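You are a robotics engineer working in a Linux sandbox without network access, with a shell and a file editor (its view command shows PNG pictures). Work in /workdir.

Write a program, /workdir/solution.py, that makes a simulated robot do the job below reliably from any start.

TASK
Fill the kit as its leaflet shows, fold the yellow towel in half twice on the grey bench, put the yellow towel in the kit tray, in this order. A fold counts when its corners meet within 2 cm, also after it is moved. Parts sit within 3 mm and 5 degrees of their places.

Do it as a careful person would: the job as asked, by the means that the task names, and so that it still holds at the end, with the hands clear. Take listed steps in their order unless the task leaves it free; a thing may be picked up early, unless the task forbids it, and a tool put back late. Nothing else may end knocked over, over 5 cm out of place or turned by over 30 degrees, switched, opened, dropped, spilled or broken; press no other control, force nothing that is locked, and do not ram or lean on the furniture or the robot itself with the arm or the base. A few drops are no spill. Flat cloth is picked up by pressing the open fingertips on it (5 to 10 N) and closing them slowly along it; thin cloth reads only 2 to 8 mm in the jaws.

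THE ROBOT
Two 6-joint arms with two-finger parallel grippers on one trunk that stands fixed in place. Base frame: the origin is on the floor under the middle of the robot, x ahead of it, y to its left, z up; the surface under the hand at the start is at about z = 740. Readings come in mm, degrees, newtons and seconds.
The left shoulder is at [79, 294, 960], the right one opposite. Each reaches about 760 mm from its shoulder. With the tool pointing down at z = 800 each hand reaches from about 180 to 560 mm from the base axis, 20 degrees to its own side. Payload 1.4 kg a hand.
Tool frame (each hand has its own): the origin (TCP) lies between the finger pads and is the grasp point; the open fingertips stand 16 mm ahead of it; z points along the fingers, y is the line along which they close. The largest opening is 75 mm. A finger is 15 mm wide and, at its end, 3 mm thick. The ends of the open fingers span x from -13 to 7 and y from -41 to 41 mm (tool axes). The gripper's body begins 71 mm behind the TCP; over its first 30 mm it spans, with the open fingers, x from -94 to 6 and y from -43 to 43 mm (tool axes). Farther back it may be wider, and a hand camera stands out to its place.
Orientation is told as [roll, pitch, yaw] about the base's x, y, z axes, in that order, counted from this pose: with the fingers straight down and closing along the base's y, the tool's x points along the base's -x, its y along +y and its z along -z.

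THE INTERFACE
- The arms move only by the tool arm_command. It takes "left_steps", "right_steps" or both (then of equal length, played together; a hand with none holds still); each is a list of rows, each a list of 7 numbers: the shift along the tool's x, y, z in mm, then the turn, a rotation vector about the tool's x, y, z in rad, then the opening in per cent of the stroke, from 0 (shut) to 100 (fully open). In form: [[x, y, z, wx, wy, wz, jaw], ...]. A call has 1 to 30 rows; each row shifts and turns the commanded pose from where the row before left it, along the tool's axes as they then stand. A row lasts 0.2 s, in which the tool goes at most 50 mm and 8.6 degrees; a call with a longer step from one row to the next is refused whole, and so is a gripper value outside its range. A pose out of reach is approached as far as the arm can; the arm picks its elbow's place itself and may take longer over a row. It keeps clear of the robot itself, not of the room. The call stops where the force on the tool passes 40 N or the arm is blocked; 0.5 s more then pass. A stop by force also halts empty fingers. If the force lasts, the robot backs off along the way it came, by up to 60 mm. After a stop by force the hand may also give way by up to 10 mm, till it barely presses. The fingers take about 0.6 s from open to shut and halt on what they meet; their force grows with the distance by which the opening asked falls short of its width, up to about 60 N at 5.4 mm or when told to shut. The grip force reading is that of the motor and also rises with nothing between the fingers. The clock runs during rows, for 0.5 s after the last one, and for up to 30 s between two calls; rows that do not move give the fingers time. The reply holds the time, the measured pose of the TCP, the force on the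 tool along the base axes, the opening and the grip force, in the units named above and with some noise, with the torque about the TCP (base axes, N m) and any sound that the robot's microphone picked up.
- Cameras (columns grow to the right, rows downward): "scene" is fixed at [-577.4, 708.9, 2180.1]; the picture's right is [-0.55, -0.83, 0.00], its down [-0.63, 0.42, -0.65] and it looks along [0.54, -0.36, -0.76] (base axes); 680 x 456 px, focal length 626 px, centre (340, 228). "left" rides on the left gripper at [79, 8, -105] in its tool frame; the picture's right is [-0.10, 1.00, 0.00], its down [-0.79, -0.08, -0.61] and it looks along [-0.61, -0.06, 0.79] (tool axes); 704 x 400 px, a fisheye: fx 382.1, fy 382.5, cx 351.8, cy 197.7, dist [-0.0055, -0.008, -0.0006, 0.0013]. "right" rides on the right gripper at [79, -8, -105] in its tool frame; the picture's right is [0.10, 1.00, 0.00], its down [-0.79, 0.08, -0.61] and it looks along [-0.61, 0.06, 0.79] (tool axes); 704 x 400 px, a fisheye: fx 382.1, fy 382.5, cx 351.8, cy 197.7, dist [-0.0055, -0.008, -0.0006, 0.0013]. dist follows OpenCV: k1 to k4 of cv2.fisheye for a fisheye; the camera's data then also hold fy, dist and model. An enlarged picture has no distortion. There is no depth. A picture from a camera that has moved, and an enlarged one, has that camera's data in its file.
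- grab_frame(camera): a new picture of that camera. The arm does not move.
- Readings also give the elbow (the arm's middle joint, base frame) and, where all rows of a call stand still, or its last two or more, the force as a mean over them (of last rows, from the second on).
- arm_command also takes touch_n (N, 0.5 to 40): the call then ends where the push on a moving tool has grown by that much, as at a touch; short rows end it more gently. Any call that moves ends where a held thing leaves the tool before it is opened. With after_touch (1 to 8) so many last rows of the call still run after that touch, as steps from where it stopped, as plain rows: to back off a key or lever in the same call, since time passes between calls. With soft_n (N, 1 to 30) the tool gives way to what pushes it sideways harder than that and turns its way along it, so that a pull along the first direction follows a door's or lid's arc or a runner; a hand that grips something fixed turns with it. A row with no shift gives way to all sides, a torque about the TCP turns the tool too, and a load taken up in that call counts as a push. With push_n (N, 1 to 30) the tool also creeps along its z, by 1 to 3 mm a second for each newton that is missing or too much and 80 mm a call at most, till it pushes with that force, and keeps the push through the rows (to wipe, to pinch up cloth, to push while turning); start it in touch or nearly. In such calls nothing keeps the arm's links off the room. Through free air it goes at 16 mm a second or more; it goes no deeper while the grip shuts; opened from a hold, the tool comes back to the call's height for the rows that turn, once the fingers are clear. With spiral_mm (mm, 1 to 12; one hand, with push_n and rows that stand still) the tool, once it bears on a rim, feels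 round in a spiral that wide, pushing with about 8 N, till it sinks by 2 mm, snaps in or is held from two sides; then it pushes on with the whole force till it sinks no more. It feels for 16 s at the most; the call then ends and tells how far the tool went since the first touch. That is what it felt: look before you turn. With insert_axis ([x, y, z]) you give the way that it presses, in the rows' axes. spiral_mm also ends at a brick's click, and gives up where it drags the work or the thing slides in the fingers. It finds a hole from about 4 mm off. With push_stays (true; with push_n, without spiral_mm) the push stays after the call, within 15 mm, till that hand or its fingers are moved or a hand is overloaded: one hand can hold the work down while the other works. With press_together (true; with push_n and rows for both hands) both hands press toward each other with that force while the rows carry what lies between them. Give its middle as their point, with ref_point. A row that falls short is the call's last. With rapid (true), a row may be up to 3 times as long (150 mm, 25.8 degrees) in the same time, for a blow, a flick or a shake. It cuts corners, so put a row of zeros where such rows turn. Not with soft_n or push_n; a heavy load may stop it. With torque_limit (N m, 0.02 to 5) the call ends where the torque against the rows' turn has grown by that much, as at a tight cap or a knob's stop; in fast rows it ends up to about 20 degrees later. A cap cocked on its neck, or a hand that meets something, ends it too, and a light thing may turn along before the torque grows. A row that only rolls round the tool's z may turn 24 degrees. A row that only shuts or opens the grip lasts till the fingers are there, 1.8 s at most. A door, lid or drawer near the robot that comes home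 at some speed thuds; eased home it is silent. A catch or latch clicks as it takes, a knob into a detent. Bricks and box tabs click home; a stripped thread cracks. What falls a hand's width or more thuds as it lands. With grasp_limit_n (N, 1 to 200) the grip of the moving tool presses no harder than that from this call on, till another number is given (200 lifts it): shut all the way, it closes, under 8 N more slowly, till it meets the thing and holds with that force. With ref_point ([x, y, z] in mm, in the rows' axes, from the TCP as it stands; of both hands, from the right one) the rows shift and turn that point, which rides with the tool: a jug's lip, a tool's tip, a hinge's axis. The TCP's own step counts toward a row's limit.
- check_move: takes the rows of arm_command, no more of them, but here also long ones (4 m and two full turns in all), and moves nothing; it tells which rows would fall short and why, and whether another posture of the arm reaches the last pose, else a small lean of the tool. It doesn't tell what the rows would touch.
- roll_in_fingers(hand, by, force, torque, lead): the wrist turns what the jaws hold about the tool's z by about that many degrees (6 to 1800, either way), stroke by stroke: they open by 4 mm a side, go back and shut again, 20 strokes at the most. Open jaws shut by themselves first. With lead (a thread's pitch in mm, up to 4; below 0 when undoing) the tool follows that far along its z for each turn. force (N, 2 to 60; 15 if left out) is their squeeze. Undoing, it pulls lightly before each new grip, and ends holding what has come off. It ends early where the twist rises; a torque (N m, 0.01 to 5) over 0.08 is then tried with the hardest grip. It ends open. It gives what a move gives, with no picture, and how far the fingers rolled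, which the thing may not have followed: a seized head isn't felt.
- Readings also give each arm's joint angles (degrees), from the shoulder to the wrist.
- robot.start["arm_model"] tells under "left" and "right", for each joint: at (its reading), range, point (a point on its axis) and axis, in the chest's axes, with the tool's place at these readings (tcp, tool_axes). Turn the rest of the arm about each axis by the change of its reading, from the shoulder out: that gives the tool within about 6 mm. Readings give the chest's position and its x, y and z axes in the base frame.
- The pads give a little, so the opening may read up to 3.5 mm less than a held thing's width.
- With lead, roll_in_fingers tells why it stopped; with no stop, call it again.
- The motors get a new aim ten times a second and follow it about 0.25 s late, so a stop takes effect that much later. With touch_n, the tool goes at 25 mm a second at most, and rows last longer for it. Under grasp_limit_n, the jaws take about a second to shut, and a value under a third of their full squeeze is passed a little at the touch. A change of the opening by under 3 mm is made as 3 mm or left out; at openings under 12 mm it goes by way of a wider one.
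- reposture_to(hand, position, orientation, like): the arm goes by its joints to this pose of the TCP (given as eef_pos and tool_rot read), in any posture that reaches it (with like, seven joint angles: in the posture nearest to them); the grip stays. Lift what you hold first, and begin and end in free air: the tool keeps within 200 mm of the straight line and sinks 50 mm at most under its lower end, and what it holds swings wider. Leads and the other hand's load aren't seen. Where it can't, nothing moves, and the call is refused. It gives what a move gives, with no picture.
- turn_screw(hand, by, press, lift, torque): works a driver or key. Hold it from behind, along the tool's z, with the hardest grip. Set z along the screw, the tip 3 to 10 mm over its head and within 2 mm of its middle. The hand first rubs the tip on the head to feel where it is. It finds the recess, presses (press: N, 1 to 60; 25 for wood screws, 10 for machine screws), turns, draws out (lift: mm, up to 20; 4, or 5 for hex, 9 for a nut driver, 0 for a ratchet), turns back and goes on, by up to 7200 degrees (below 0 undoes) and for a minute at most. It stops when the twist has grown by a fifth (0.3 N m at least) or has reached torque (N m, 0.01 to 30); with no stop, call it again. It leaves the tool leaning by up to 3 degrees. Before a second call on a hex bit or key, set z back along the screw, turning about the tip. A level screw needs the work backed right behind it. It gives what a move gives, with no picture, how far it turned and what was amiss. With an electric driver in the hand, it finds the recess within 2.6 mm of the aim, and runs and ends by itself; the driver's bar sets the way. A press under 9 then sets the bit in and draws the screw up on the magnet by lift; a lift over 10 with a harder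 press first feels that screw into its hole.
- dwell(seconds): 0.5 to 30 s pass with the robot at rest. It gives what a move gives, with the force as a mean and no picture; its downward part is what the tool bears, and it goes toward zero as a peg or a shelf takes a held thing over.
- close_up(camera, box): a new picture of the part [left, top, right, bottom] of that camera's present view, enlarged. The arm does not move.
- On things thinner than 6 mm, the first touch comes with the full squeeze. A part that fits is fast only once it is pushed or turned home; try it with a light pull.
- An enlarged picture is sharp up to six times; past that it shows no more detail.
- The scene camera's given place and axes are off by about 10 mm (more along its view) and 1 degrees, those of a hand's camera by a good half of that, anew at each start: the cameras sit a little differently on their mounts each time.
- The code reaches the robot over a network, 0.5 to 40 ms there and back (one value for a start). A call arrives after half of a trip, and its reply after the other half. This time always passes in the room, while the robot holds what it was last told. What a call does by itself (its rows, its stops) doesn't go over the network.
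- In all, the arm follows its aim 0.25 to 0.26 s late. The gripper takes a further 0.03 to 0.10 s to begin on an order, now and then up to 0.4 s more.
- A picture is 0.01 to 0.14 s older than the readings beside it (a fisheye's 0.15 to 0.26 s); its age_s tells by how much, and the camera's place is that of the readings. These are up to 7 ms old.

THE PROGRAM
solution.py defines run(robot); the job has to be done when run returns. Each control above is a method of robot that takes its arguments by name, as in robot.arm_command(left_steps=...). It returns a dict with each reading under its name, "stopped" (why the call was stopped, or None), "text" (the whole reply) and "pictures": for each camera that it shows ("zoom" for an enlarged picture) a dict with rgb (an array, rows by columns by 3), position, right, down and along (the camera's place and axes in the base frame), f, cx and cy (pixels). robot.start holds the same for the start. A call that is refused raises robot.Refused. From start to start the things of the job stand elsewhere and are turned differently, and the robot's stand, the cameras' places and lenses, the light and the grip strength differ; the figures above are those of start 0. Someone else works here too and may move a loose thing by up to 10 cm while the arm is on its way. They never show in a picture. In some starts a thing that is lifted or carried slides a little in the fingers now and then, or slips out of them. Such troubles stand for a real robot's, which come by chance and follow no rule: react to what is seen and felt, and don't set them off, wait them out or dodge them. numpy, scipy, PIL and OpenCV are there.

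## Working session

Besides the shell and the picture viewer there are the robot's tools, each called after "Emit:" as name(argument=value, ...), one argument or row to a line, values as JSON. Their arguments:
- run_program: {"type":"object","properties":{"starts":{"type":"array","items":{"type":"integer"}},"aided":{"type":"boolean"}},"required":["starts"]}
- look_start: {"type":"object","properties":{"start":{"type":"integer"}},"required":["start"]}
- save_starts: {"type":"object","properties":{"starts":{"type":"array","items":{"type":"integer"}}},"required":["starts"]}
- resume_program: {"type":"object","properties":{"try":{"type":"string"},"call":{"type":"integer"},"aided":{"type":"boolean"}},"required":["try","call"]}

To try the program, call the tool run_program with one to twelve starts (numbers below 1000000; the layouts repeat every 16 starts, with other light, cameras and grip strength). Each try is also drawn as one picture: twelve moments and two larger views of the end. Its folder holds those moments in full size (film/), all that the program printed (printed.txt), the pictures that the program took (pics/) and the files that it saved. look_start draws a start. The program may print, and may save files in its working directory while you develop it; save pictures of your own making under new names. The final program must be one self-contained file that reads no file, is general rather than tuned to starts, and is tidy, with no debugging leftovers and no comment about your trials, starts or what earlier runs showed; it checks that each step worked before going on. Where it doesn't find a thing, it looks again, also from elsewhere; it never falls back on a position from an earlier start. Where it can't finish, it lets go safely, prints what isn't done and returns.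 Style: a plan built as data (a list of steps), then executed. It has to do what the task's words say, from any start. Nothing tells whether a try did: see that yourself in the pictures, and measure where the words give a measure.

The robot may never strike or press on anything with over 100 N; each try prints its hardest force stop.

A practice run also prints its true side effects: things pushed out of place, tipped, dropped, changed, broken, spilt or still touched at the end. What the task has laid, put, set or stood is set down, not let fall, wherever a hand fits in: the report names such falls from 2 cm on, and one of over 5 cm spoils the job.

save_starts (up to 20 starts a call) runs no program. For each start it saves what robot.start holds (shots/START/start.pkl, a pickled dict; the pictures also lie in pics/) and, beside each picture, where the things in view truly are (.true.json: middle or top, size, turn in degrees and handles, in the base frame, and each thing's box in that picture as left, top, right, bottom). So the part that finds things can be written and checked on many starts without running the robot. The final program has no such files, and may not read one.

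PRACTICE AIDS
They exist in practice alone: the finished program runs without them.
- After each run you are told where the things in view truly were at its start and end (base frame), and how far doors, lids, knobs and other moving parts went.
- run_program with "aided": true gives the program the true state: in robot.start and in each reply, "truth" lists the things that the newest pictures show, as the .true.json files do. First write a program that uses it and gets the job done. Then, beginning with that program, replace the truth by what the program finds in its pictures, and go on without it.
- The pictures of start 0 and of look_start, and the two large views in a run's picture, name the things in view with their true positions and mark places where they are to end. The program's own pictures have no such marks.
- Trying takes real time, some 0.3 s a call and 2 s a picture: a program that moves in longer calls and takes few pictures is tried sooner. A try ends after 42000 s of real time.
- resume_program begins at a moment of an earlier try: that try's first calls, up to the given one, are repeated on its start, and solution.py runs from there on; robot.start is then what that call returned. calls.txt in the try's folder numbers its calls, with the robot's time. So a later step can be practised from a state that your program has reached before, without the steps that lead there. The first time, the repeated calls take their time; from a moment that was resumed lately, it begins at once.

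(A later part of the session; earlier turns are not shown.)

View /workdir/dev/v1.png

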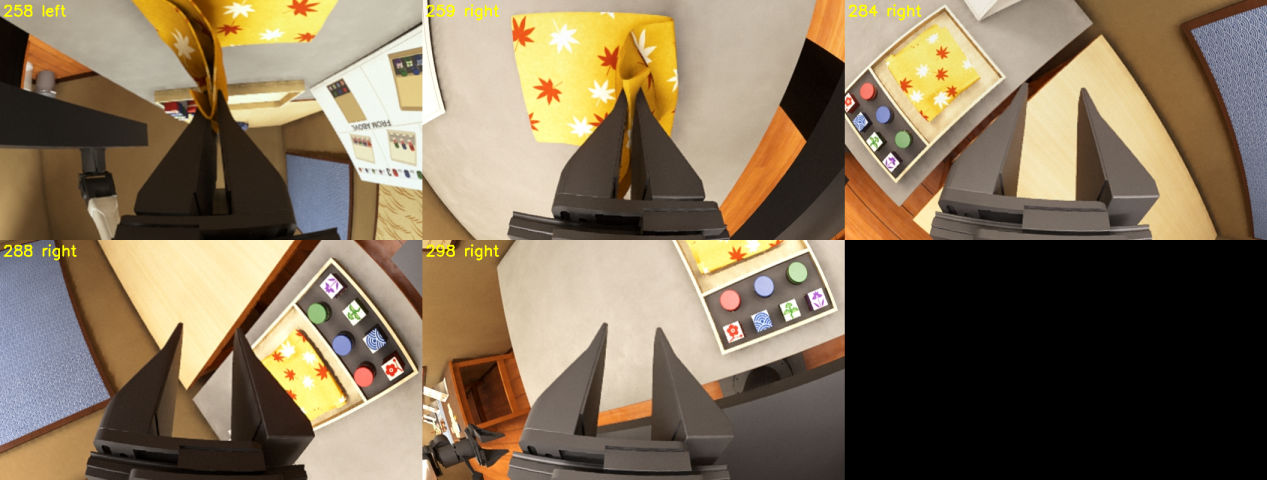

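```bash
cd /workdir && ls && wc -l src/*.py dev/*.py && cat src/a_base.py
```

```text
__pycache__
dev
lg.sh
mk.sh
pics
rn.sh
runs
rv.sh
shots
solution.py
src
start0
vt.sh
   486 src/a_base.py
   158 src/b_tray.py
   191 src/c_cell.py
   279 src/d_parts.py
    81 src/e_leaflet.py
   281 src/f_kit.py
   101 src/g_towel.py
   197 src/h_cloth.py
   181 src/i_fold.py
    79 dev/dbg.py
    24 dev/e1.py
    14 dev/e2.py
    16 dev/e3.py
    11 dev/e4.py
    26 dev/e5.py
    11 dev/e6.py
    11 dev/e7.py
     8 dev/ed.py
    14 dev/f1.py
    25 dev/f2.py
    51 dev/h1.py
    45 dev/h2.py
    21 dev/k1.py
    26 dev/k2.py
    20 dev/k3.py
    91 dev/lib0.py
     5 dev/m1.py
    15 dev/m2.py
     2 dev/m3.py
    10 dev/mo.py
    10 dev/mont.py
    14 dev/p1.py
     4 dev/pv.py
    11 dev/r1.py
  1973 dev/sol.py
    15 dev/t1.py
     8 dev/t10.py
     5 dev/t11.py
    23 dev/t12.py
     9 dev/t13.py
    12 dev/t14.py
     5 dev/t15.py
    16 dev/t16.py
    36 dev/t2.py
    23 dev/t3.py
    10 dev/t4.py
    13 dev/t5.py
    16 dev/t6.py
    29 dev/t7.py
    13 dev/t8.py
    10 dev/t9.py
    14 dev/vf.py
    78 dev/vis0.py
     6 dev/vn.py
    22 dev/vs.py
     8 dev/vw.py
  4863 total
"""Fill the printing kit, fold the yellow towel twice and lay it in the kit tray.

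Lengths are in mm. Places are given in the bench frame: its origin lies on the bench under the
middle of the tray as first found, x points to the tray's empty bay, y to the left and z up.
"""
import copy
import itertools
from dataclasses import dataclass

import cv2
import numpy as np
from scipy import ndimage
from scipy.optimize import least_squares, linear_sum_assignment
from scipy.spatial.transform import Rotation

HANDS = ("left", "right")
BENCH_HEIGHT = 740.0
STROKE = 75.0
FINGERTIP = 16.0
LONGEST_ROW = (49.0, 8.4)
UP = np.array([0.0, 0.0, 1.0])
FINGERS_DOWN = np.diag([-1.0, 1.0, -1.0])


class Failure(Exception):
    """A step that could not be done."""


# ---------------------------------------------------------------- geometry

def turn(vector):
    return Rotation.from_rotvec(vector).as_matrix()


def turn_vector(matrix):
    return Rotation.from_matrix(matrix).as_rotvec()


def yawed(degrees):
    return turn(np.radians(degrees) * UP)


def pose(position, axes=np.eye(3)):
    result = np.zeros(np.broadcast_shapes(np.shape(position)[:-1], axes.shape[:-2]) + (4, 4))
    result[..., :3, :3], result[..., :3, 3], result[..., 3, 3] = axes, position, 1
    return result


def twist(values):
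    """The pose made of a shift and a rotation vector in degrees."""
    return pose(values[:3], turn(np.radians(values[3:])))


def inverse(frame):
    return np.linalg.inv(frame)


def apply(frame, points):
    return np.asarray(points, float) @ frame[:3, :3].T + frame[:3, 3]


def apply_each(frames, points):
    return points @ np.swapaxes(frames[..., :3, :3], -1, -2) + frames[..., None, :3, 3]


def shifted(frame, shift):
    return pose(shift) @ frame


def at_height(frame, z):
    return shifted(frame, (z - frame[2, 3]) * UP)


def blend(first, second, share):
    axes = first[:3, :3] @ turn(share * turn_vector(first[:3, :3].T @ second[:3, :3]))
    return pose(first[:3, 3] + share * (second[:3, 3] - first[:3, 3]), axes)


def gap(first, second):
    """Distance and angle (degrees) between two poses."""
    step = inverse(first) @ second
    return length(step[:3, 3]), np.degrees(length(turn_vector(step[:3, :3])))


def length(vector):
    return np.linalg.norm(vector, axis=-1)


def unit(vector):
    return vector / (length(vector)[..., None] + 1e-12)


def outside(*excesses):
    """Distance from a box, given how far a point lies beyond each pair of its faces."""
    excess = np.stack(np.broadcast_arrays(*excesses), -1)
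    return length(np.maximum(excess, 0)) + np.minimum(excess.max(-1), 0)


def left_of(vector):
    return np.stack([-vector[..., 1], vector[..., 0]], -1)


def heading(vector):
    return np.degrees(np.arctan2(vector[..., 1], vector[..., 0]))


def toward(degrees):
    return np.stack([np.cos(np.radians(degrees)), np.sin(np.radians(degrees))], -1)


def wrapped(degrees, period=360):
    return (degrees + period / 2) % period - period / 2


def raised(xy, z=0.0):
    xy = np.asarray(xy, float)[..., :2]
    return np.concatenate([xy, np.full(xy.shape[:-1] + (1,), z)], -1)


def levelled(frame):
    """The frame as it would stand upright on the bench."""
    return pose(raised(frame[:3, 3]), yawed(heading(frame[:3, 0])))


def grid(low, high, step):
    xs, ys = (np.arange(a, b + step / 2, step) for a, b in zip(low, high))
    return np.stack(np.meshgrid(xs, ys, indexing="ij"), -1)


def hand_axes(yaw, lean=0.0, roll=0.0):
    """Fingers down, closing across `yaw`; they lean toward `yaw` and roll toward its left."""
    angles = np.stack(np.broadcast_arrays(yaw, roll, np.negative(lean)), -1)
    return Rotation.from_euler("ZXY", angles, degrees=True).as_matrix() @ FINGERS_DOWN


# ---------------------------------------------------------------- cameras

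def sample(image, pixels):
    pixels = np.asarray(pixels, np.float32)
    rows = pixels.reshape(-1, 1, 2) if pixels.ndim == 2 else pixels
    values = cv2.remap(image, rows[..., 0], rows[..., 1], cv2.INTER_LINEAR)
    return values[:, 0] if pixels.ndim == 2 else values


def gripper_hulls(opening, back=58):
    """Corner points of both fingers and of their rail, in the tool frame."""
    inner = opening / 2
    finger = np.array([[7, inner, 16], [7, inner + 3, 16], [-13, inner, 16], [-13, inner + 3, 16],
                       [7, inner, -52], [7, inner + 28, -52], [-back, inner, -52], [-back, inner + 28, -52]])
    half = max(inner + 28, 45)
    rail = np.array(list(itertools.product((7, -94), np.linspace(-half, half, 5), (-56, -100))))
    return [finger, finger * [1, -1, 1], rail]


class View:
    """A picture with its lens and its camera's pose."""

    def __init__(self, picture, frame=None):
        axes = np.array([picture["right"], picture["down"], picture["along"]]).T
        self.read_frame = pose(picture["position"], turn(turn_vector(axes)))
        self.frame = self.read_frame if frame is None else frame
        self.rgb = np.asarray(picture["rgb"], np.uint8)
        self.size = np.array(self.rgb.shape[1::-1])
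        self.focal = np.array([picture["f"], picture.get("fy", picture["f"])])
        self.centre = np.array([picture["cx"], picture["cy"]]) - 0.5
        self.fisheye = np.r_[picture["dist"][::-1], 1] if picture.get("model") == "fisheye" else None
        self.clear = np.ones(self.rgb.shape[:2], np.float32)

    @property
    def eye(self):
        return self.frame[:3, 3]

    def pixels(self, local):
        """Pixels of points given in the camera's own axes."""
        if self.fisheye is None:
            return local[..., :2] / np.maximum(local[..., 2:], 1.0) * self.focal + self.centre
        angle = np.arctan2(length(local[..., :2]), local[..., 2])[..., None]
        return unit(local[..., :2]) * angle * np.polyval(self.fisheye, angle ** 2) * self.focal + self.centre

    def project(self, points):
        return self.pixels(apply(inverse(self.frame), points))

    def rays(self, pixels):
        flat = (np.asarray(pixels, float) - self.centre) / self.focal
        radius = length(flat)[..., None]
        angle = np.arctan(radius)
        for _ in range(0 if self.fisheye is None else 6):
            angle = radius / np.polyval(self.fisheye, angle ** 2)
        return np.concatenate([unit(flat) * np.sin(angle), np.cos(angle)], -1) @ self.frame[:3, :3].T

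    def onto(self, pixels, z):
        rays = self.rays(pixels)
        return self.eye + rays * (z - self.eye[2]) / np.minimum(rays[..., 2:], -1e-3)

    def hide(self, points, margin):
        """Mark the outline of these points as hidden."""
        hull = cv2.convexHull(np.clip(self.project(points), -9000, 9000).astype(np.int32))
        cv2.fillConvexPoly(self.clear, hull, 0)
        cv2.polylines(self.clear, [hull], True, 0, max(1, int(2 * margin)))

    def colours(self, points):
        """The colour seen at each point, and whether the point is in plain view."""
        pixels = self.project(points)
        return sample(self.rgb, pixels), sample(self.clear, pixels) > 0.99


# ---------------------------------------------------------------- arms

class Arm:
    """Kinematics of one arm, with the errors of its readings as learnt from its camera.

    Angles are those of the six moving joints in radians, counted from a straight, level arm.
    """

    JOINTS = [0, 1, 3, 4, 5, 6]
    # Expected size of the errors: stand (mm, degrees), joints 2 to 6, camera mount, sag.
    ERROR_SIZE = np.array([60, 60, 4, 0.5, 0.5, 10, 0.5, 0.7, 3, 3, 3, 6, 6, 6, 0.5, 0.5, 0.5,
                           0.4, 0.4, 0.4, 0.3])
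    USUAL_SAG = np.array([0.4, -0.2, 0.9, 0.4])
    STIFFNESS = np.array([80, 80, 80, 10, 10, 10]) * 1000.0
    FRICTION = np.radians([0.15, 0.4, 0.35, 0.28, 0.1, 0.2])
    # Balls (tool frame x, y, z, radius) that the robot keeps off its own body.
    GUARD = np.array([[x, side * y, z, radius] for side in (-1, 1) for x, y, z, radius in (
        (-9, 3, 4, 32), (-80, 27, -65, 27), (-5, 35, -58, 21), (91, 9, -127, 12), (-45, 0, -168, 35))])
    # Radii of the same balls, and of three on the forearm, that the two arms keep apart.
    BALL_RADII = np.array([22, 18, 15, 10, 60] * 2 + [35, 55, 55])

    def __init__(self, hand, start):
        model = start["arm_model"][hand]
        chest = np.array(start["chest position"])
        points = np.array(model["point"])[self.JOINTS] + chest
        tool = pose(model["tcp"] + chest, turn(turn_vector(np.array(model["tool_axes"]).T)))
        wrist = points[5] + tool[:3, 2] * ((points[4] - points[5]) @ tool[:3, 2])
        self.hand = hand
        self.pivot = raised(points[0], points[1][2])
        self.links = length(np.diff([self.pivot, *points[1:4], wrist], axis=0))
        self.wrist = apply(inverse(tool), wrist)
        mirrored = -np.sign(model["axis"][0][2])
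        travel = np.radians(np.array(model["range"]).T - model["at"])[:, self.JOINTS]
        self.limits = self.inverse_kinematics(tool) + np.sort(travel * [mirrored, 1, 1, 1, mirrored, mirrored], 0)
        self.lens = View(start["pictures"][hand])
        self.jaw = STROKE
        self.note(start)
        self.forget_command()
        self.read_mount = inverse(self.read_tool) @ self.lens.read_frame
        self.rough_stand = pose(-BENCH_HEIGHT * UP)
        self.set_errors(np.zeros(len(self.ERROR_SIZE)))
        self.calibrated = False

    def note(self, reply):
        if self.hand + "_eef_pos" in reply:
            axes = Rotation.from_euler("xyz", reply[self.hand + "_tool_rot"], degrees=True).as_matrix()
            self.read_tool = pose(reply[self.hand + "_eef_pos"], axes @ FINGERS_DOWN)
            self.width = reply[self.hand + "_width"]

    def forget_command(self):
        self.command, self.lead = self.read_tool, np.zeros(6)

    def rows_through(self, tools, openings):
        """Command rows through these poses, one each; every joint is led by as much as friction holds it back."""
        commands, last = [self.command], self.inverse_kinematics(self.command) - self.lead
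        for angles in self.allowed(self.angles_for(np.array(tools))):
            self.lead, last = np.clip(self.lead + 4 * (angles - last), -self.FRICTION, self.FRICTION), angles
            command = self.forward_kinematics(angles + self.lead)
            commands.append(blend(commands[-1], command, 1 / max(1, *np.divide(gap(commands[-1], command), LONGEST_ROW))))
        self.command = commands[-1]
        steps = inverse(commands[:-1]) @ commands[1:]
        jaws = np.broadcast_to(openings, len(tools)) * 100 / STROKE
        rows = np.c_[steps[:, :3, 3], turn_vector(steps[:, :3, :3]), np.clip(jaws, 0, 100)]
        return np.where(abs(rows) < 1e-8, 0, rows)

    def set_errors(self, errors):
        self.errors = errors
        self.stand = self.rough_stand @ pose(self.pivot) @ twist(errors[:6]) @ pose(-self.pivot)
        self.offsets = np.radians(np.r_[0, errors[6:11]])
        self.mount = self.read_mount @ twist(errors[11:17])
        self.sag = np.radians(self.USUAL_SAG + errors[17:])

    def inverse_kinematics(self, tool):
        wrist = tool[..., :3, :3] @ self.wrist + tool[..., :3, 3] - self.pivot
        azimuth = np.arctan2(wrist[..., 1], wrist[..., 0])
        axes = turn(-azimuth[..., None] * UP) @ tool[..., :3, :3] @ FINGERS_DOWN
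        pitch = np.arctan2(axes[..., 0, 2], axes[..., 2, 2]) + np.pi / 2
        offset, upper, fore, hand = self.links
        out = length(wrist[..., :2]) - offset - hand * np.cos(pitch)
        down = -wrist[..., 2] - hand * np.sin(pitch)
        elbow = np.arccos(np.clip((out ** 2 + down ** 2 - upper ** 2 - fore ** 2) / (2 * upper * fore), -1, 1))
        shoulder = np.arctan2(down, out) - np.arctan2(fore * np.sin(elbow), upper + fore * np.cos(elbow))
        return np.stack([-azimuth, shoulder, elbow, pitch - shoulder - elbow,
                         -np.arcsin(np.clip(axes[..., 1, 2], -1, 1)),
                         np.arctan2(axes[..., 1, 0], axes[..., 1, 1])], -1)

    def forward_kinematics(self, angles):
        slopes = np.cumsum(angles[..., 1:4], -1)
        out, down = self.links[0] + np.cos(slopes) @ self.links[1:], np.sin(slopes) @ self.links[1:]
        wrist = np.stack([out * np.cos(angles[..., 0]), -out * np.sin(angles[..., 0]), -down], -1)
        hand = Rotation.from_euler("YXZ", np.concatenate([slopes[..., 2:] - np.pi / 2, angles[..., 4:]], -1))
        axes = turn(-angles[..., :1] * UP) @ hand.as_matrix() @ FINGERS_DOWN
        return pose(self.pivot + wrist - axes @ self.wrist, axes)

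    def deviation(self, angles):
        """True joint angles less the read ones."""
        levers = np.cos(np.cumsum(angles[..., 1:4], -1))
        side, pitch = angles[..., 4], angles[..., 1:4].sum(-1)
        loads = np.stack([levers @ [1, 0.7, 0.3] - 1, levers[..., 1:] @ [1, 0.4] - 1,
                          levers[..., 2] * (0.4 + 0.6 * np.cos(side)), -np.sin(side) * np.sin(pitch)], -1)
        result = np.zeros_like(angles) + self.offsets
        result[..., 1:5] += self.sag * loads
        return result

    def true_pose(self, read_tool):
        angles = self.inverse_kinematics(read_tool)
        return self.stand @ self.forward_kinematics(angles + self.deviation(angles))

    def angles_for(self, tool):
        """The joint readings at which the tool truly has this pose."""
        angles = self.inverse_kinematics(inverse(self.stand) @ tool)
        return angles - self.deviation(angles - self.deviation(angles))

    def allowed(self, angles):
        """The nearest angles that keep off the joints' ends and off a stretched elbow."""
        return np.clip(angles, self.limits[0] + np.radians([1, 1, 22, 1, 1, 1]), self.limits[1] - np.radians(1))

    def slack(self, tool):
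        """Degrees left to the nearest joint limit or to a stretched elbow; negative out of reach."""
        angles = self.angles_for(np.asarray(tool))
        room = np.minimum(angles - self.limits[0], self.limits[1] - angles).min(-1)
        return np.degrees(np.minimum(room, angles[..., 2] - np.radians(16)))

    def body_room(self, tool):
        """Distance of the hand from the robot's own platform, shoulders and mast."""
        x, y, z = np.moveaxis(apply_each(inverse(self.stand) @ tool, self.GUARD[:, :3]), -1, 0)
        platform = outside(x - 158, abs(y) - 432, abs(z - 828) - 33)
        shoulders = outside(np.hypot(x - 60, abs(y) - 300) - 55, abs(z - 920) - 60)
        return (np.min([platform, shoulders, np.hypot(x, y) - 60], 0) - self.GUARD[:, 3]).min(-1)

    def balls(self, tools):
        """The middles of the balls that cover hand, wrist and forearm, for each tool pose."""
        angles = self.angles_for(tools)
        slopes = np.cumsum(angles[:, 1:4], -1)
        links = (self.links[1:] * [[1, 1, 0], [1, 0.75, 0], [1, 0.5, 0]]).T
        out, down = self.links[0] + np.cos(slopes) @ links, np.sin(slopes) @ links
        forearm = np.stack([out * np.cos(angles[:, :1]), -out * np.sin(angles[:, :1]), -down], -1)
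        return np.concatenate([apply_each(tools, self.GUARD[:, :3]), apply(self.stand, self.pivot + forearm)], 1)

    def preloaded(self, tool, force):
        """The pose to aim at so that the fingertips, held at `tool`, exert this force."""
        angles = self.angles_for(tool)
        tips = self.true_pose(self.forward_kinematics(angles + 1e-4 * np.eye(7, 6))) @ [0, 0, FINGERTIP, 1]
        torques = (tips[:6, :3] - tips[6, :3]) @ force / 1e-4
        return self.true_pose(self.forward_kinematics(angles + torques / self.STIFFNESS))

    @property
    def tool(self):
        return self.true_pose(self.read_tool)

    @property
    def aim(self):
        """Where the tool was last sent."""
        return self.true_pose(self.forward_kinematics(self.inverse_kinematics(self.command) - self.lead))

    @property
    def shoulder(self):
        return apply(self.stand, self.pivot)

    def bearing(self, point):
        return heading(np.asarray(point)[..., :2] - self.shoulder[:2])

    def outline(self, opening):
        """Points on the outside of the hand and its camera, in the tool frame."""
        camera = self.mount[:3, 3] + np.array(list(itertools.product((-18, 22), (-20, 20), (-24, 8))))
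        wrist = self.wrist + np.array(list(itertools.product((-55, 55), (-55, 55), (0,))))
        return np.vstack(gripper_hulls(opening) + [camera, wrist])

    def joint_path(self, tools):
        """Poses a row apart that lead through these poses with the joints turning evenly."""
        corners = self.allowed(self.angles_for(np.array(tools)))
        angles = np.vstack([np.linspace(*ends, 200) for ends in zip(corners, corners[1:])])
        fine = self.true_pose(self.forward_kinematics(angles))
        steps = inverse(fine[:-1]) @ fine[1:]
        effort = np.cumsum(np.maximum(length(steps[:, :3, 3]) / 38, length(turn_vector(steps[:, :3, :3])) / 0.11))
        return fine[1:][np.searchsorted(effort, np.linspace(0, effort[-1], int(effort[-1]) + 2)[1:])]

    def calibrate(self, sightings):
        """Fit the errors to pairs of read and true camera poses; returns each pair's misfit."""
        read, true = (np.array(frames) for frames in zip(*sightings))
        if len(sightings) == 1:
            self.rough_stand = levelled(true[0]) @ inverse(levelled(read[0])) @ pose(-BENCH_HEIGHT * UP)
        ahead = pose([0, 0, 220])

        def misfits(errors):
            self.set_errors(errors)
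            off = inverse(true @ ahead) @ self.true_pose(read @ inverse(self.read_mount)) @ self.mount @ ahead
            return np.c_[off[:, :3, 3] / 0.5, np.degrees(turn_vector(off[:, :3, :3])) / 0.15]

        def residuals(errors):
            return np.r_[misfits(errors).ravel(), errors / self.ERROR_SIZE]

        best = least_squares(residuals, self.errors, x_scale=self.ERROR_SIZE, method="lm", ftol=1e-4)
        return np.sqrt(np.mean(misfits(best.x) ** 2, 1))


def arms_apart(first, second):
    """The room between two arms, each given with its tool poses, for every pair of poses."""
    ones, others = (arm.balls(tools) for arm, tools in (first, second))
    distances = length(ones[:, None, :, None] - others[:, None])
    return (distances - np.add.outer(Arm.BALL_RADII, Arm.BALL_RADII)).min((2, 3))


class Rig:
    """Moves the arms and takes pictures, all in the bench frame."""

    def __init__(self, robot):
        self.robot = robot
        self.left, self.right = self.arms = [Arm(hand, robot.start) for hand in HANDS]

    def other(self, arm):
        return self.right if arm is self.left else self.left

    def call(self, control, **arguments):
        reply = getattr(self.robot, control)(**arguments)
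        for arm in self.arms:
            arm.note(reply)
        return reply

    def play(self, rows, **options):
        """Send rows for one or both arms; returns why they were stopped, if they were."""
        stopped, astray = None, set()
        for first in range(0, max(map(len, rows.values())), 30):
            part = {arm: np.asarray(values[first:first + 30], float) for arm, values in rows.items()}
            steps = {arm.hand + "_steps": values.tolist() for arm, values in part.items()}
            reply = self.call("arm_command", **steps, **options)
            stopped = reply["stopped"]
            for arm, values in part.items():
                arm.jaw = values[-1, 6] * STROKE / 100
                if stopped or f"{arm.hand} hand out of reach" in reply["text"]:
                    astray.add(arm)
            if stopped:
                break
        for arm in astray:
            arm.forget_command()
        return stopped

    def move(self, paths, step=39.0, rest=0, **options):
        """Take each arm in straight lines through its poses, the arms keeping time."""
        corners = {arm: [arm.aim, *path] for arm, path in paths.items()}
        fine = {arm: [] for arm in paths}
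        for k in range(max(map(len, paths.values()))):
            spans = np.array([gap(*path[k:k + 2]) for path in corners.values()])
            count = max(1, int(np.ceil((spans / [step, 6.5]).max())))
            for arm, path in corners.items():
                fine[arm] += [blend(*path[k:k + 2], (i + 1) / count) for i in range(count)]
        return self.play({arm: arm.rows_through(path + path[-1:] * rest, arm.jaw) for arm, path in fine.items()},
                         **options)

    def settle(self, goals, tolerance=1.5, tries=3):
        """Make up for what friction leaves undone."""
        for _ in range(tries):
            misses = {arm: (goal - arm.tool)[:3, 3] for arm, goal in goals.items()}
            SETTLE.append(round(float(max(map(length, misses.values()))), 1))
            if max(map(length, misses.values())) <= tolerance:
                return
            self.move({arm: [shifted(arm.aim, 0.7 * miss)] for arm, miss in misses.items()}, step=3, rest=1)

    def set_jaws(self, openings, **options):
        self.play({arm: [[0] * 6 + [100 * opening / STROKE]] * 2 for arm, opening in openings.items()}, **options)

    def bear_down(self, arms, newtons):
        """Press on what the hands touch with this force."""
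        self.move({arm: [arm.preloaded(arm.tool, -newtons * UP)] for arm in arms}, step=6, rest=1)

    def look(self, arm, at=None):
        """A picture from the hand's camera, enlarged round the points `at` if given."""
        if at is None:
            picture = self.call("grab_frame", camera=arm.hand)["pictures"][arm.hand]
        else:
            pixels = arm.lens.pixels(apply(inverse(arm.tool @ arm.mount), at))
            low = np.clip(pixels.min(0), 0, arm.lens.size - 40)
            high = np.clip(pixels.max(0), low + 40, arm.lens.size)
            box = [int(value) for value in (*low, *high)]
            picture = self.call("close_up", camera=arm.hand, box=box)["pictures"]["zoom"]
        view = View(picture)
        view.frame = arm.tool @ arm.mount @ inverse(arm.read_tool @ arm.read_mount) @ view.read_frame
        for hull in gripper_hulls(arm.width):
            view.hide(apply(arm.tool, hull), view.focal[0] * (0.02 if arm.calibrated else 0.06))
        return view
```

```bash
cd /workdir && cat src/g_towel.py src/h_cloth.py
```

```text
# ---------------------------------------------------------------- seeing the towel

TOWEL_SIDE = 320.0
CELL = 2.0


class Shape:
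    """The towel's outline on the bench: points a cell apart, running anticlockwise."""

    def __init__(self, mask, origin):
        contours = cv2.findContours(np.uint8(mask), cv2.RETR_EXTERNAL, cv2.CHAIN_APPROX_NONE)[0]
        contour = max(contours, key=cv2.contourArea)
        points = ndimage.gaussian_filter1d(origin + CELL * contour[:, 0, ::-1], 1.2, 0, mode="wrap")
        run = np.cumsum(length(points - np.roll(points, 1, 0)))
        self.points = np.stack([np.interp(np.arange(0, run[-1], CELL), run, axis, period=run[-1])
                                for axis in points.T], 1)
        self.area = cv2.contourArea(contour) * CELL ** 2

    def depth(self, point):
        """How far a point lies inside the outline."""
        return cv2.pointPolygonTest(np.float32(self.points), tuple(map(float, point[:2])), True)

    def corners(self):
        """The outline's corners: the place of each, its angle and the heading that halves it."""
        def chord(first, last):
            return np.roll(self.points, -last, 0) - np.roll(self.points, -first, 0)

        bend = wrapped(heading(chord(0, 14)) - heading(chord(-14, 0)))
        angle = 180 - wrapped(heading(chord(3, 24)) - heading(chord(-24, -3)))
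        peaks = np.flatnonzero((bend > 28) & (bend == ndimage.maximum_filter1d(bend, 25, mode="wrap")))
        return [(self.points[k], angle[k], heading(chord(3, 24))[k] + angle[k] / 2) for k in peaks]

    def rectangle(self):
        """The rectangle along the outline's sides: its frame, its size and how far the outline strays from it."""
        middle, size, yaw = cv2.minAreaRect(np.float32(self.points))

        def strays(values):
            x, y, _ = apply(inverse(pose(raised(values[:2]), yawed(values[2]))), raised(self.points)).T
            return outside(abs(x) - values[3] / 2, abs(y) - values[4] / 2)

        size = size if round((yaw - wrapped(yaw, 90)) / 90) % 2 == 0 else size[::-1]
        best = least_squares(strays, [*middle, wrapped(yaw, 90), *size], loss="cauchy", f_scale=2.0).x
        return pose(raised(best[:2]), yawed(best[2])), best[3:], abs(strays(best)).max()


def local_mean(values, mask, spread):
    weights = cv2.GaussianBlur(np.float32(mask), (0, 0), spread / CELL)
    return cv2.GaussianBlur(np.float32(values * mask), (0, 0), spread / CELL) / (weights + 1e-9)


def towel_cells(work, view, cells):
    """Which cells of the bench this picture shows, and which of them the towel covers."""
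    view.hide(tray_box(work.tray), 3)
    for order, frame in known_frames(work, None).items():
        view.hide(body_points(order.kind, frame, 3), 2)
    pixels = view.project(cells)
    colours = sample(balanced(view), pixels)
    seen = (sample(view.clear, pixels) > 0.99) & (unit(view.eye - cells)[..., 2] > 0.55)
    seen &= work.leaflet_room(cells) > 4
    saturation = length(chroma(colours)) * seen
    dyed = saturation > 0.55 * np.median(np.r_[saturation[saturation > 0.33], 0.6])
    dyed = cv2.morphologyEx(np.uint8(dyed), cv2.MORPH_OPEN, np.ones((3, 3))) > 0
    away = ndimage.distance_transform_edt(~dyed) * CELL
    red = colours[..., 0]
    cloth, bench = local_mean(red, dyed, 16), local_mean(red, seen & (away > 12), 20)
    white = seen & (away < 22) & (red > np.maximum((cloth + bench) / 2, 1.1 * bench))
    return seen, dyed | white


def see_towel(work, expected):
    """Look at the towel from above, starting at the expected points, till all its outline is seen."""
    work.park(work.right)
    cells = raised(grid(*BENCH + [[4], [-4]], CELL))
    open_bench = (work.leaflet_room(cells) > 12) & (work.tray_room(cells) > 20)
    covered, bare = np.zeros((2, *cells.shape[:2]), bool)
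    wanted, mask = raised(expected), covered
    for _ in range(8):
        wanted = wanted[work.random.permutation(len(wanted))[:80]]
        if not work.face(work.left, wanted, border=14, within=650, steepness=0.72).any() and mask.any():
            break
        work.tag = 'towel'
        seen, cloth = towel_cells(work, work.look(work.left), cells)
        covered, bare = covered | cloth, bare | seen & ~cloth
        mask = ndimage.binary_fill_holes(ndimage.binary_closing(covered & ~bare, iterations=2))
        labels, count = ndimage.label(ndimage.binary_opening(mask, iterations=2))
        sizes = np.bincount(labels.ravel(), minlength=2)[1:] * CELL ** 2
        mask = (labels == np.argmax(sizes) + 1) & (sizes.max() > 2500)
        unknown = open_bench & ~covered & ~bare
        if mask.any():
            away = ndimage.distance_transform_edt(~mask) * CELL
            if (unknown & ~mask & (away < 7)).sum() < 10:
                break
            unknown &= away < 70
        wanted = cells[unknown]
    if not mask.any():
        raise Failure("the towel is nowhere to be seen")
    work.towel = Shape(mask, cells[0, 0, :2])
    VIEWS[-1].update(shape=work.towel.points)
    return work.towel


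# ---------------------------------------------------------------- handling cloth

PINCH_FORCE = 10.0
# Turns of a hand about the axes of a hanger, those that disturb the cloth least coming first.
NUDGE_COST = np.array([1, 0.3, 1.3])
NUDGES = np.array(sorted(itertools.product(range(-72, 73, 8), repeat=3), key=lambda angles: length(NUDGE_COST * angles)))
IMPOSSIBLE = 1000


def tip_pose(place, axes):
    """The hand's pose with the lowest edge of its fingertips at this place."""
    drop = np.minimum(axes[..., 2, 0] * 7, axes[..., 2, 0] * -13)
    return pose(place - FINGERTIP * axes[..., 2] - drop[..., None] * UP, axes)


def hand_room(work, arm, tools, opening=20.0):
    """How freely the hand can take each pose; negative where it cannot."""
    room = np.minimum(arm.slack(tools) - 2, arm.body_room(tools) - 8)
    shape = hand_points(arm, opening)
    points, margin = apply_each(tools[room > 0], shape), np.where(shape[:, 2] > -20, -10, 8)
    rooms = [points[..., 2] - margin, work.leaflet_room(points) - 10, work.tray_room(points) - margin / 2,
             parts_room(work, points, None) - 4]
    room[room > 0] = np.minimum(room[room > 0], np.min(rooms, (0, 2), initial=10))
    return room


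def cheapest(choices):
    """Given each hand's poses with their costs: the best set in which the arms keep apart, and its cost."""
    picks = {arm: np.argsort(costs)[:90] for arm, (_, costs) in choices.items()}
    tools, costs = ([choices[arm][column][pick] for arm, pick in picks.items()] for column in (0, 1))
    total = costs[0]
    if len(choices) == 2:
        total = np.add.outer(*costs) + crowding(arms_apart(*zip(choices, tools)) / 5)
    best = np.unravel_index(np.argmin(total), total.shape)
    return {arm: poses[k] for arm, poses, k in zip(choices, tools, best)}, total[best]


def crowding(room):
    """The cost of having so little room."""
    return 5 * np.maximum(5 - room, 0) + IMPOSSIBLE * (room <= 0)


def eased(work, tools, bar=np.eye(4)):
    """The poses nearest to these that the hands can take with their fingertips in the same places."""
    for count, enough in ((1, 15), (300, IMPOSSIBLE), (len(NUDGES), np.inf)):
        turns = bar[:3, :3] @ turn(np.radians(NUDGES[:count])) @ bar[:3, :3].T
        choices = {}
        for arm, tool in tools.items():
            poses = pose(apply(tool, FINGERTIP * UP), turns @ tool[:3, :3]) @ pose(-FINGERTIP * UP)
            choices[arm] = poses, length(NUDGES[:count] * NUDGE_COST) + crowding(hand_room(work, arm, poses))
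        best, cost = cheapest(choices)
        if cost < enough:
            break
    return best


def pinches(work, arm, place, axis, play, tilt):
    """Poses for a pinch that closes within `play` degrees of the heading `axis`, with their costs."""
    flip, slew, lean = (values.ravel() for values in
                        np.meshgrid([-90, 90], np.arange(-play, play + 1, 10), np.arange(-30, 55, 3)))
    tools = tip_pose(place, turn(np.radians(tilt) * raised(toward(axis - 90))) @ hand_axes(axis + flip + slew, lean))
    room = np.minimum(hand_room(work, arm, tools, 55), arm.slack(shifted(tools, 40 * UP)))
    return tools, abs(lean) + 1.7 * abs(slew) + 12 * abs(arm.angles_for(tools)[:, 5]) + crowding(room)


def plan_pinch(work, places, axis, play=0, tilt=0.0):
    """The best hands and poses for pinches at one or two places on the bench, or None."""
    places = raised(places)
    plans = [cheapest({arm: pinches(work, arm, place, axis, play, tilt) for arm, place in zip(arms, places)})
             for arms in itertools.permutations(work.arms, len(places))
             if unit(places[0] - places[-1]) @ unit(arms[0].shoulder - arms[-1].shoulder) > -0.3]
    tools, cost = min(plans, key=lambda plan: plan[1])
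    return tools if cost < IMPOSSIBLE else None


def has_cloth(arm):
    return arm.width > 0.6


def pinch(work, tools, opening, pinned=np.zeros(3)):
    """Press the open fingertips on the cloth and gather it; returns whether every hand has got some."""
    for arm in work.arms:
        if arm not in tools:
            work.park(arm)
    middle = np.mean([tool[:3, 3] for tool in tools.values()], 0)
    above = {arm: shifted(tools[arm], 45 * unit(tools[arm][:3, 3] - middle) + 70 * UP) for arm in work.arms if arm in tools}
    for arm, tool in eased(work, above).items():
        arm.jaw = opening
        if not work.swing(arm, tool, 120):
            return False
    work.move({arm: [shifted(tool, 55 * UP), shifted(tool, 12 * UP)] for arm, tool in tools.items()}, step=20, rest=1)
    work.move({arm: [shifted(tool, UP)] for arm, tool in tools.items()}, step=6)
    work.bear_down(tools, PINCH_FORCE)
    say(work, 'pressed', {a: apply(a.tool, 16 * UP) - apply(t, 16 * UP) for a, t in tools.items()})
    work_jaws(work, tools, [*np.arange(opening - 4, 0, -4), 0, 0], pinned)
    say(work, 'shut')
    return all(map(has_cloth, tools))


def work_jaws(work, arms, openings, pinned):
    """Take the jaws through these openings; the finger on the side `pinned` stays in its place."""
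    paths = {arm: [shifted(arm.aim, (arm.jaw - opening) / 2 * pinned) for opening in openings] for arm in arms}
    if work.play({arm: arm.rows_through(path, openings) for arm, path in paths.items()}, grasp_limit_n=200):
        work.set_jaws({arm: openings[-1] for arm in arms})


def take_near_end(work, depth):
    """Take all layers of the folded towel by the end next to the robot, gathering `depth` of it."""
    frame, size, _ = work.towel.rectangle()
    opening = depth + 12
    places = apply(frame, [[depth - opening / 2 - size[0] / 2, side * (size[1] / 2 - 28), 0] for side in (-1, 1)])
    tools = plan_pinch(work, places, heading(frame[:3, 0]), tilt=1.5)
    if tools is None:
        raise Failure("the towel's near end cannot be reached")
    log('near end', size, [(a.hand, round(heading(-t[:3, 0])), round(t[1, 2] * 57)) for a, t in tools.items()])
    pinch(work, tools, opening, frame[:3, 0])
    return Hanger(work, tools, heading(frame[:3, 0]))


class Hanger:
    """The hands that hold the cloth, moved as one rigid bar.

    The bar's frame lies midway between the fingertips, with y along the bar; the cloth trails along x.
    """

    def __init__(self, work, arms, trailing):
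        tips = [apply(arm.tool, FINGERTIP * UP) for arm in arms]
        if len(tips) == 2:
            trailing += wrapped(heading(tips[0] - tips[1]) + 90 - trailing, 180)
        self.work = work
        self.frame = pose(raised(np.mean(tips, 0)), yawed(trailing))
        self.hands = {arm: inverse(self.frame) @ arm.tool for arm in arms}
        self.sides = {arm: np.sign(round(apply(hand, FINGERTIP * UP)[1])) for arm, hand in self.hands.items()}

    @property
    def place(self):
        return self.frame[:2, 3]

    @property
    def loaded(self):
        return all(map(has_cloth, self.hands))

    def go(self, frames, step=25.0, rest=0):
        """Carry the bar through these frames; after a stop it goes on from where it has got to."""
        stations = [eased(self.work, {arm: frame @ hand for arm, hand in self.hands.items()}, frame) for frame in frames]
        paths = {arm: [tools[arm] for tools in stations] for arm in self.hands}
        for _ in range(3):
            if not self.work.move(paths, step, rest):
                break
            reached = np.argmin(sum(length((np.array(path) - arm.tool)[:, :3, 3]) for arm, path in paths.items()))
            paths = {arm: path[reached:] for arm, path in paths.items()}
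        self.frame = frames[-1]

    def widen(self, distance):
        self.hands = {arm: shifted(hand, [0, self.sides[arm] * distance / 2, 0]) for arm, hand in self.hands.items()}

    def tighten(self):
        """Draw the hands apart till the cloth holds them back; returns how far apart they are then."""
        for _ in range(10):
            self.widen(24)
            self.go([self.frame], 6, 1)
            asked, span = (length(np.subtract(*(apply(tool, FINGERTIP * UP) for tool in tools)))
                           for tools in (self.hands.values(), [arm.tool for arm in self.hands]))
            if asked - span > 11 or not self.loaded:
                break
        log('taut', asked, span)
        self.widen(span - asked - 3)
        return span

    def lay(self, end, hang, run_up=np.inf):
        """Lay the cloth, which hangs that far down, on what is under the frame `end`, and let go there."""
        stations = [(min(1.07 * hang + 25, run_up), hang + 25, 0), (min(1.07 * hang, run_up - 15), 0.97 * hang, 0),
                    (0.8 * hang, 0.8 * hang, 0), (0.47 * hang, 0.47 * hang + 5, 10), (20, 28, 30), (0, 10, 35)]
        frames = [end @ twist([x, 0, z, 0, -tilt, 0]) for x, z, tilt in stations]
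        self.go(frames[:1], rest=3)
        say(self.work, 'hung')
        self.go(frames[1:], rest=1)
        held = self.loaded
        self.work.set_jaws({arm: 22 for arm in self.hands})
        self.go([end @ twist([-22, 0, 55, 0, -30, 0])], 15)
        self.widen(90)
        self.go([end @ twist([-10, 0, 110, 0, -10, 0])])
        say(self.work, 'laid')
        return held

    def put_down(self, end, depth):
        """Let go so that the gathered cloth unfolds onto the y axis of the frame `end`."""
        self.go([end @ twist([depth + 8, 0, 30, 0, -20, 0]), end @ twist([depth, 0, 10, 0, -30, 0])], 10, 1)
        say(self.work, 'down')
        work_jaws(self.work, self.hands, [10, 22, 36, 50, 50], end[:3, 0])
        say(self.work, 'open')
        self.go([end @ twist([depth - 25, 0, 70, 0, -25, 0])], 15)
        self.widen(90)
        self.go([end @ pose([depth, 0, 120])])
        say(self.work, 'left')
```

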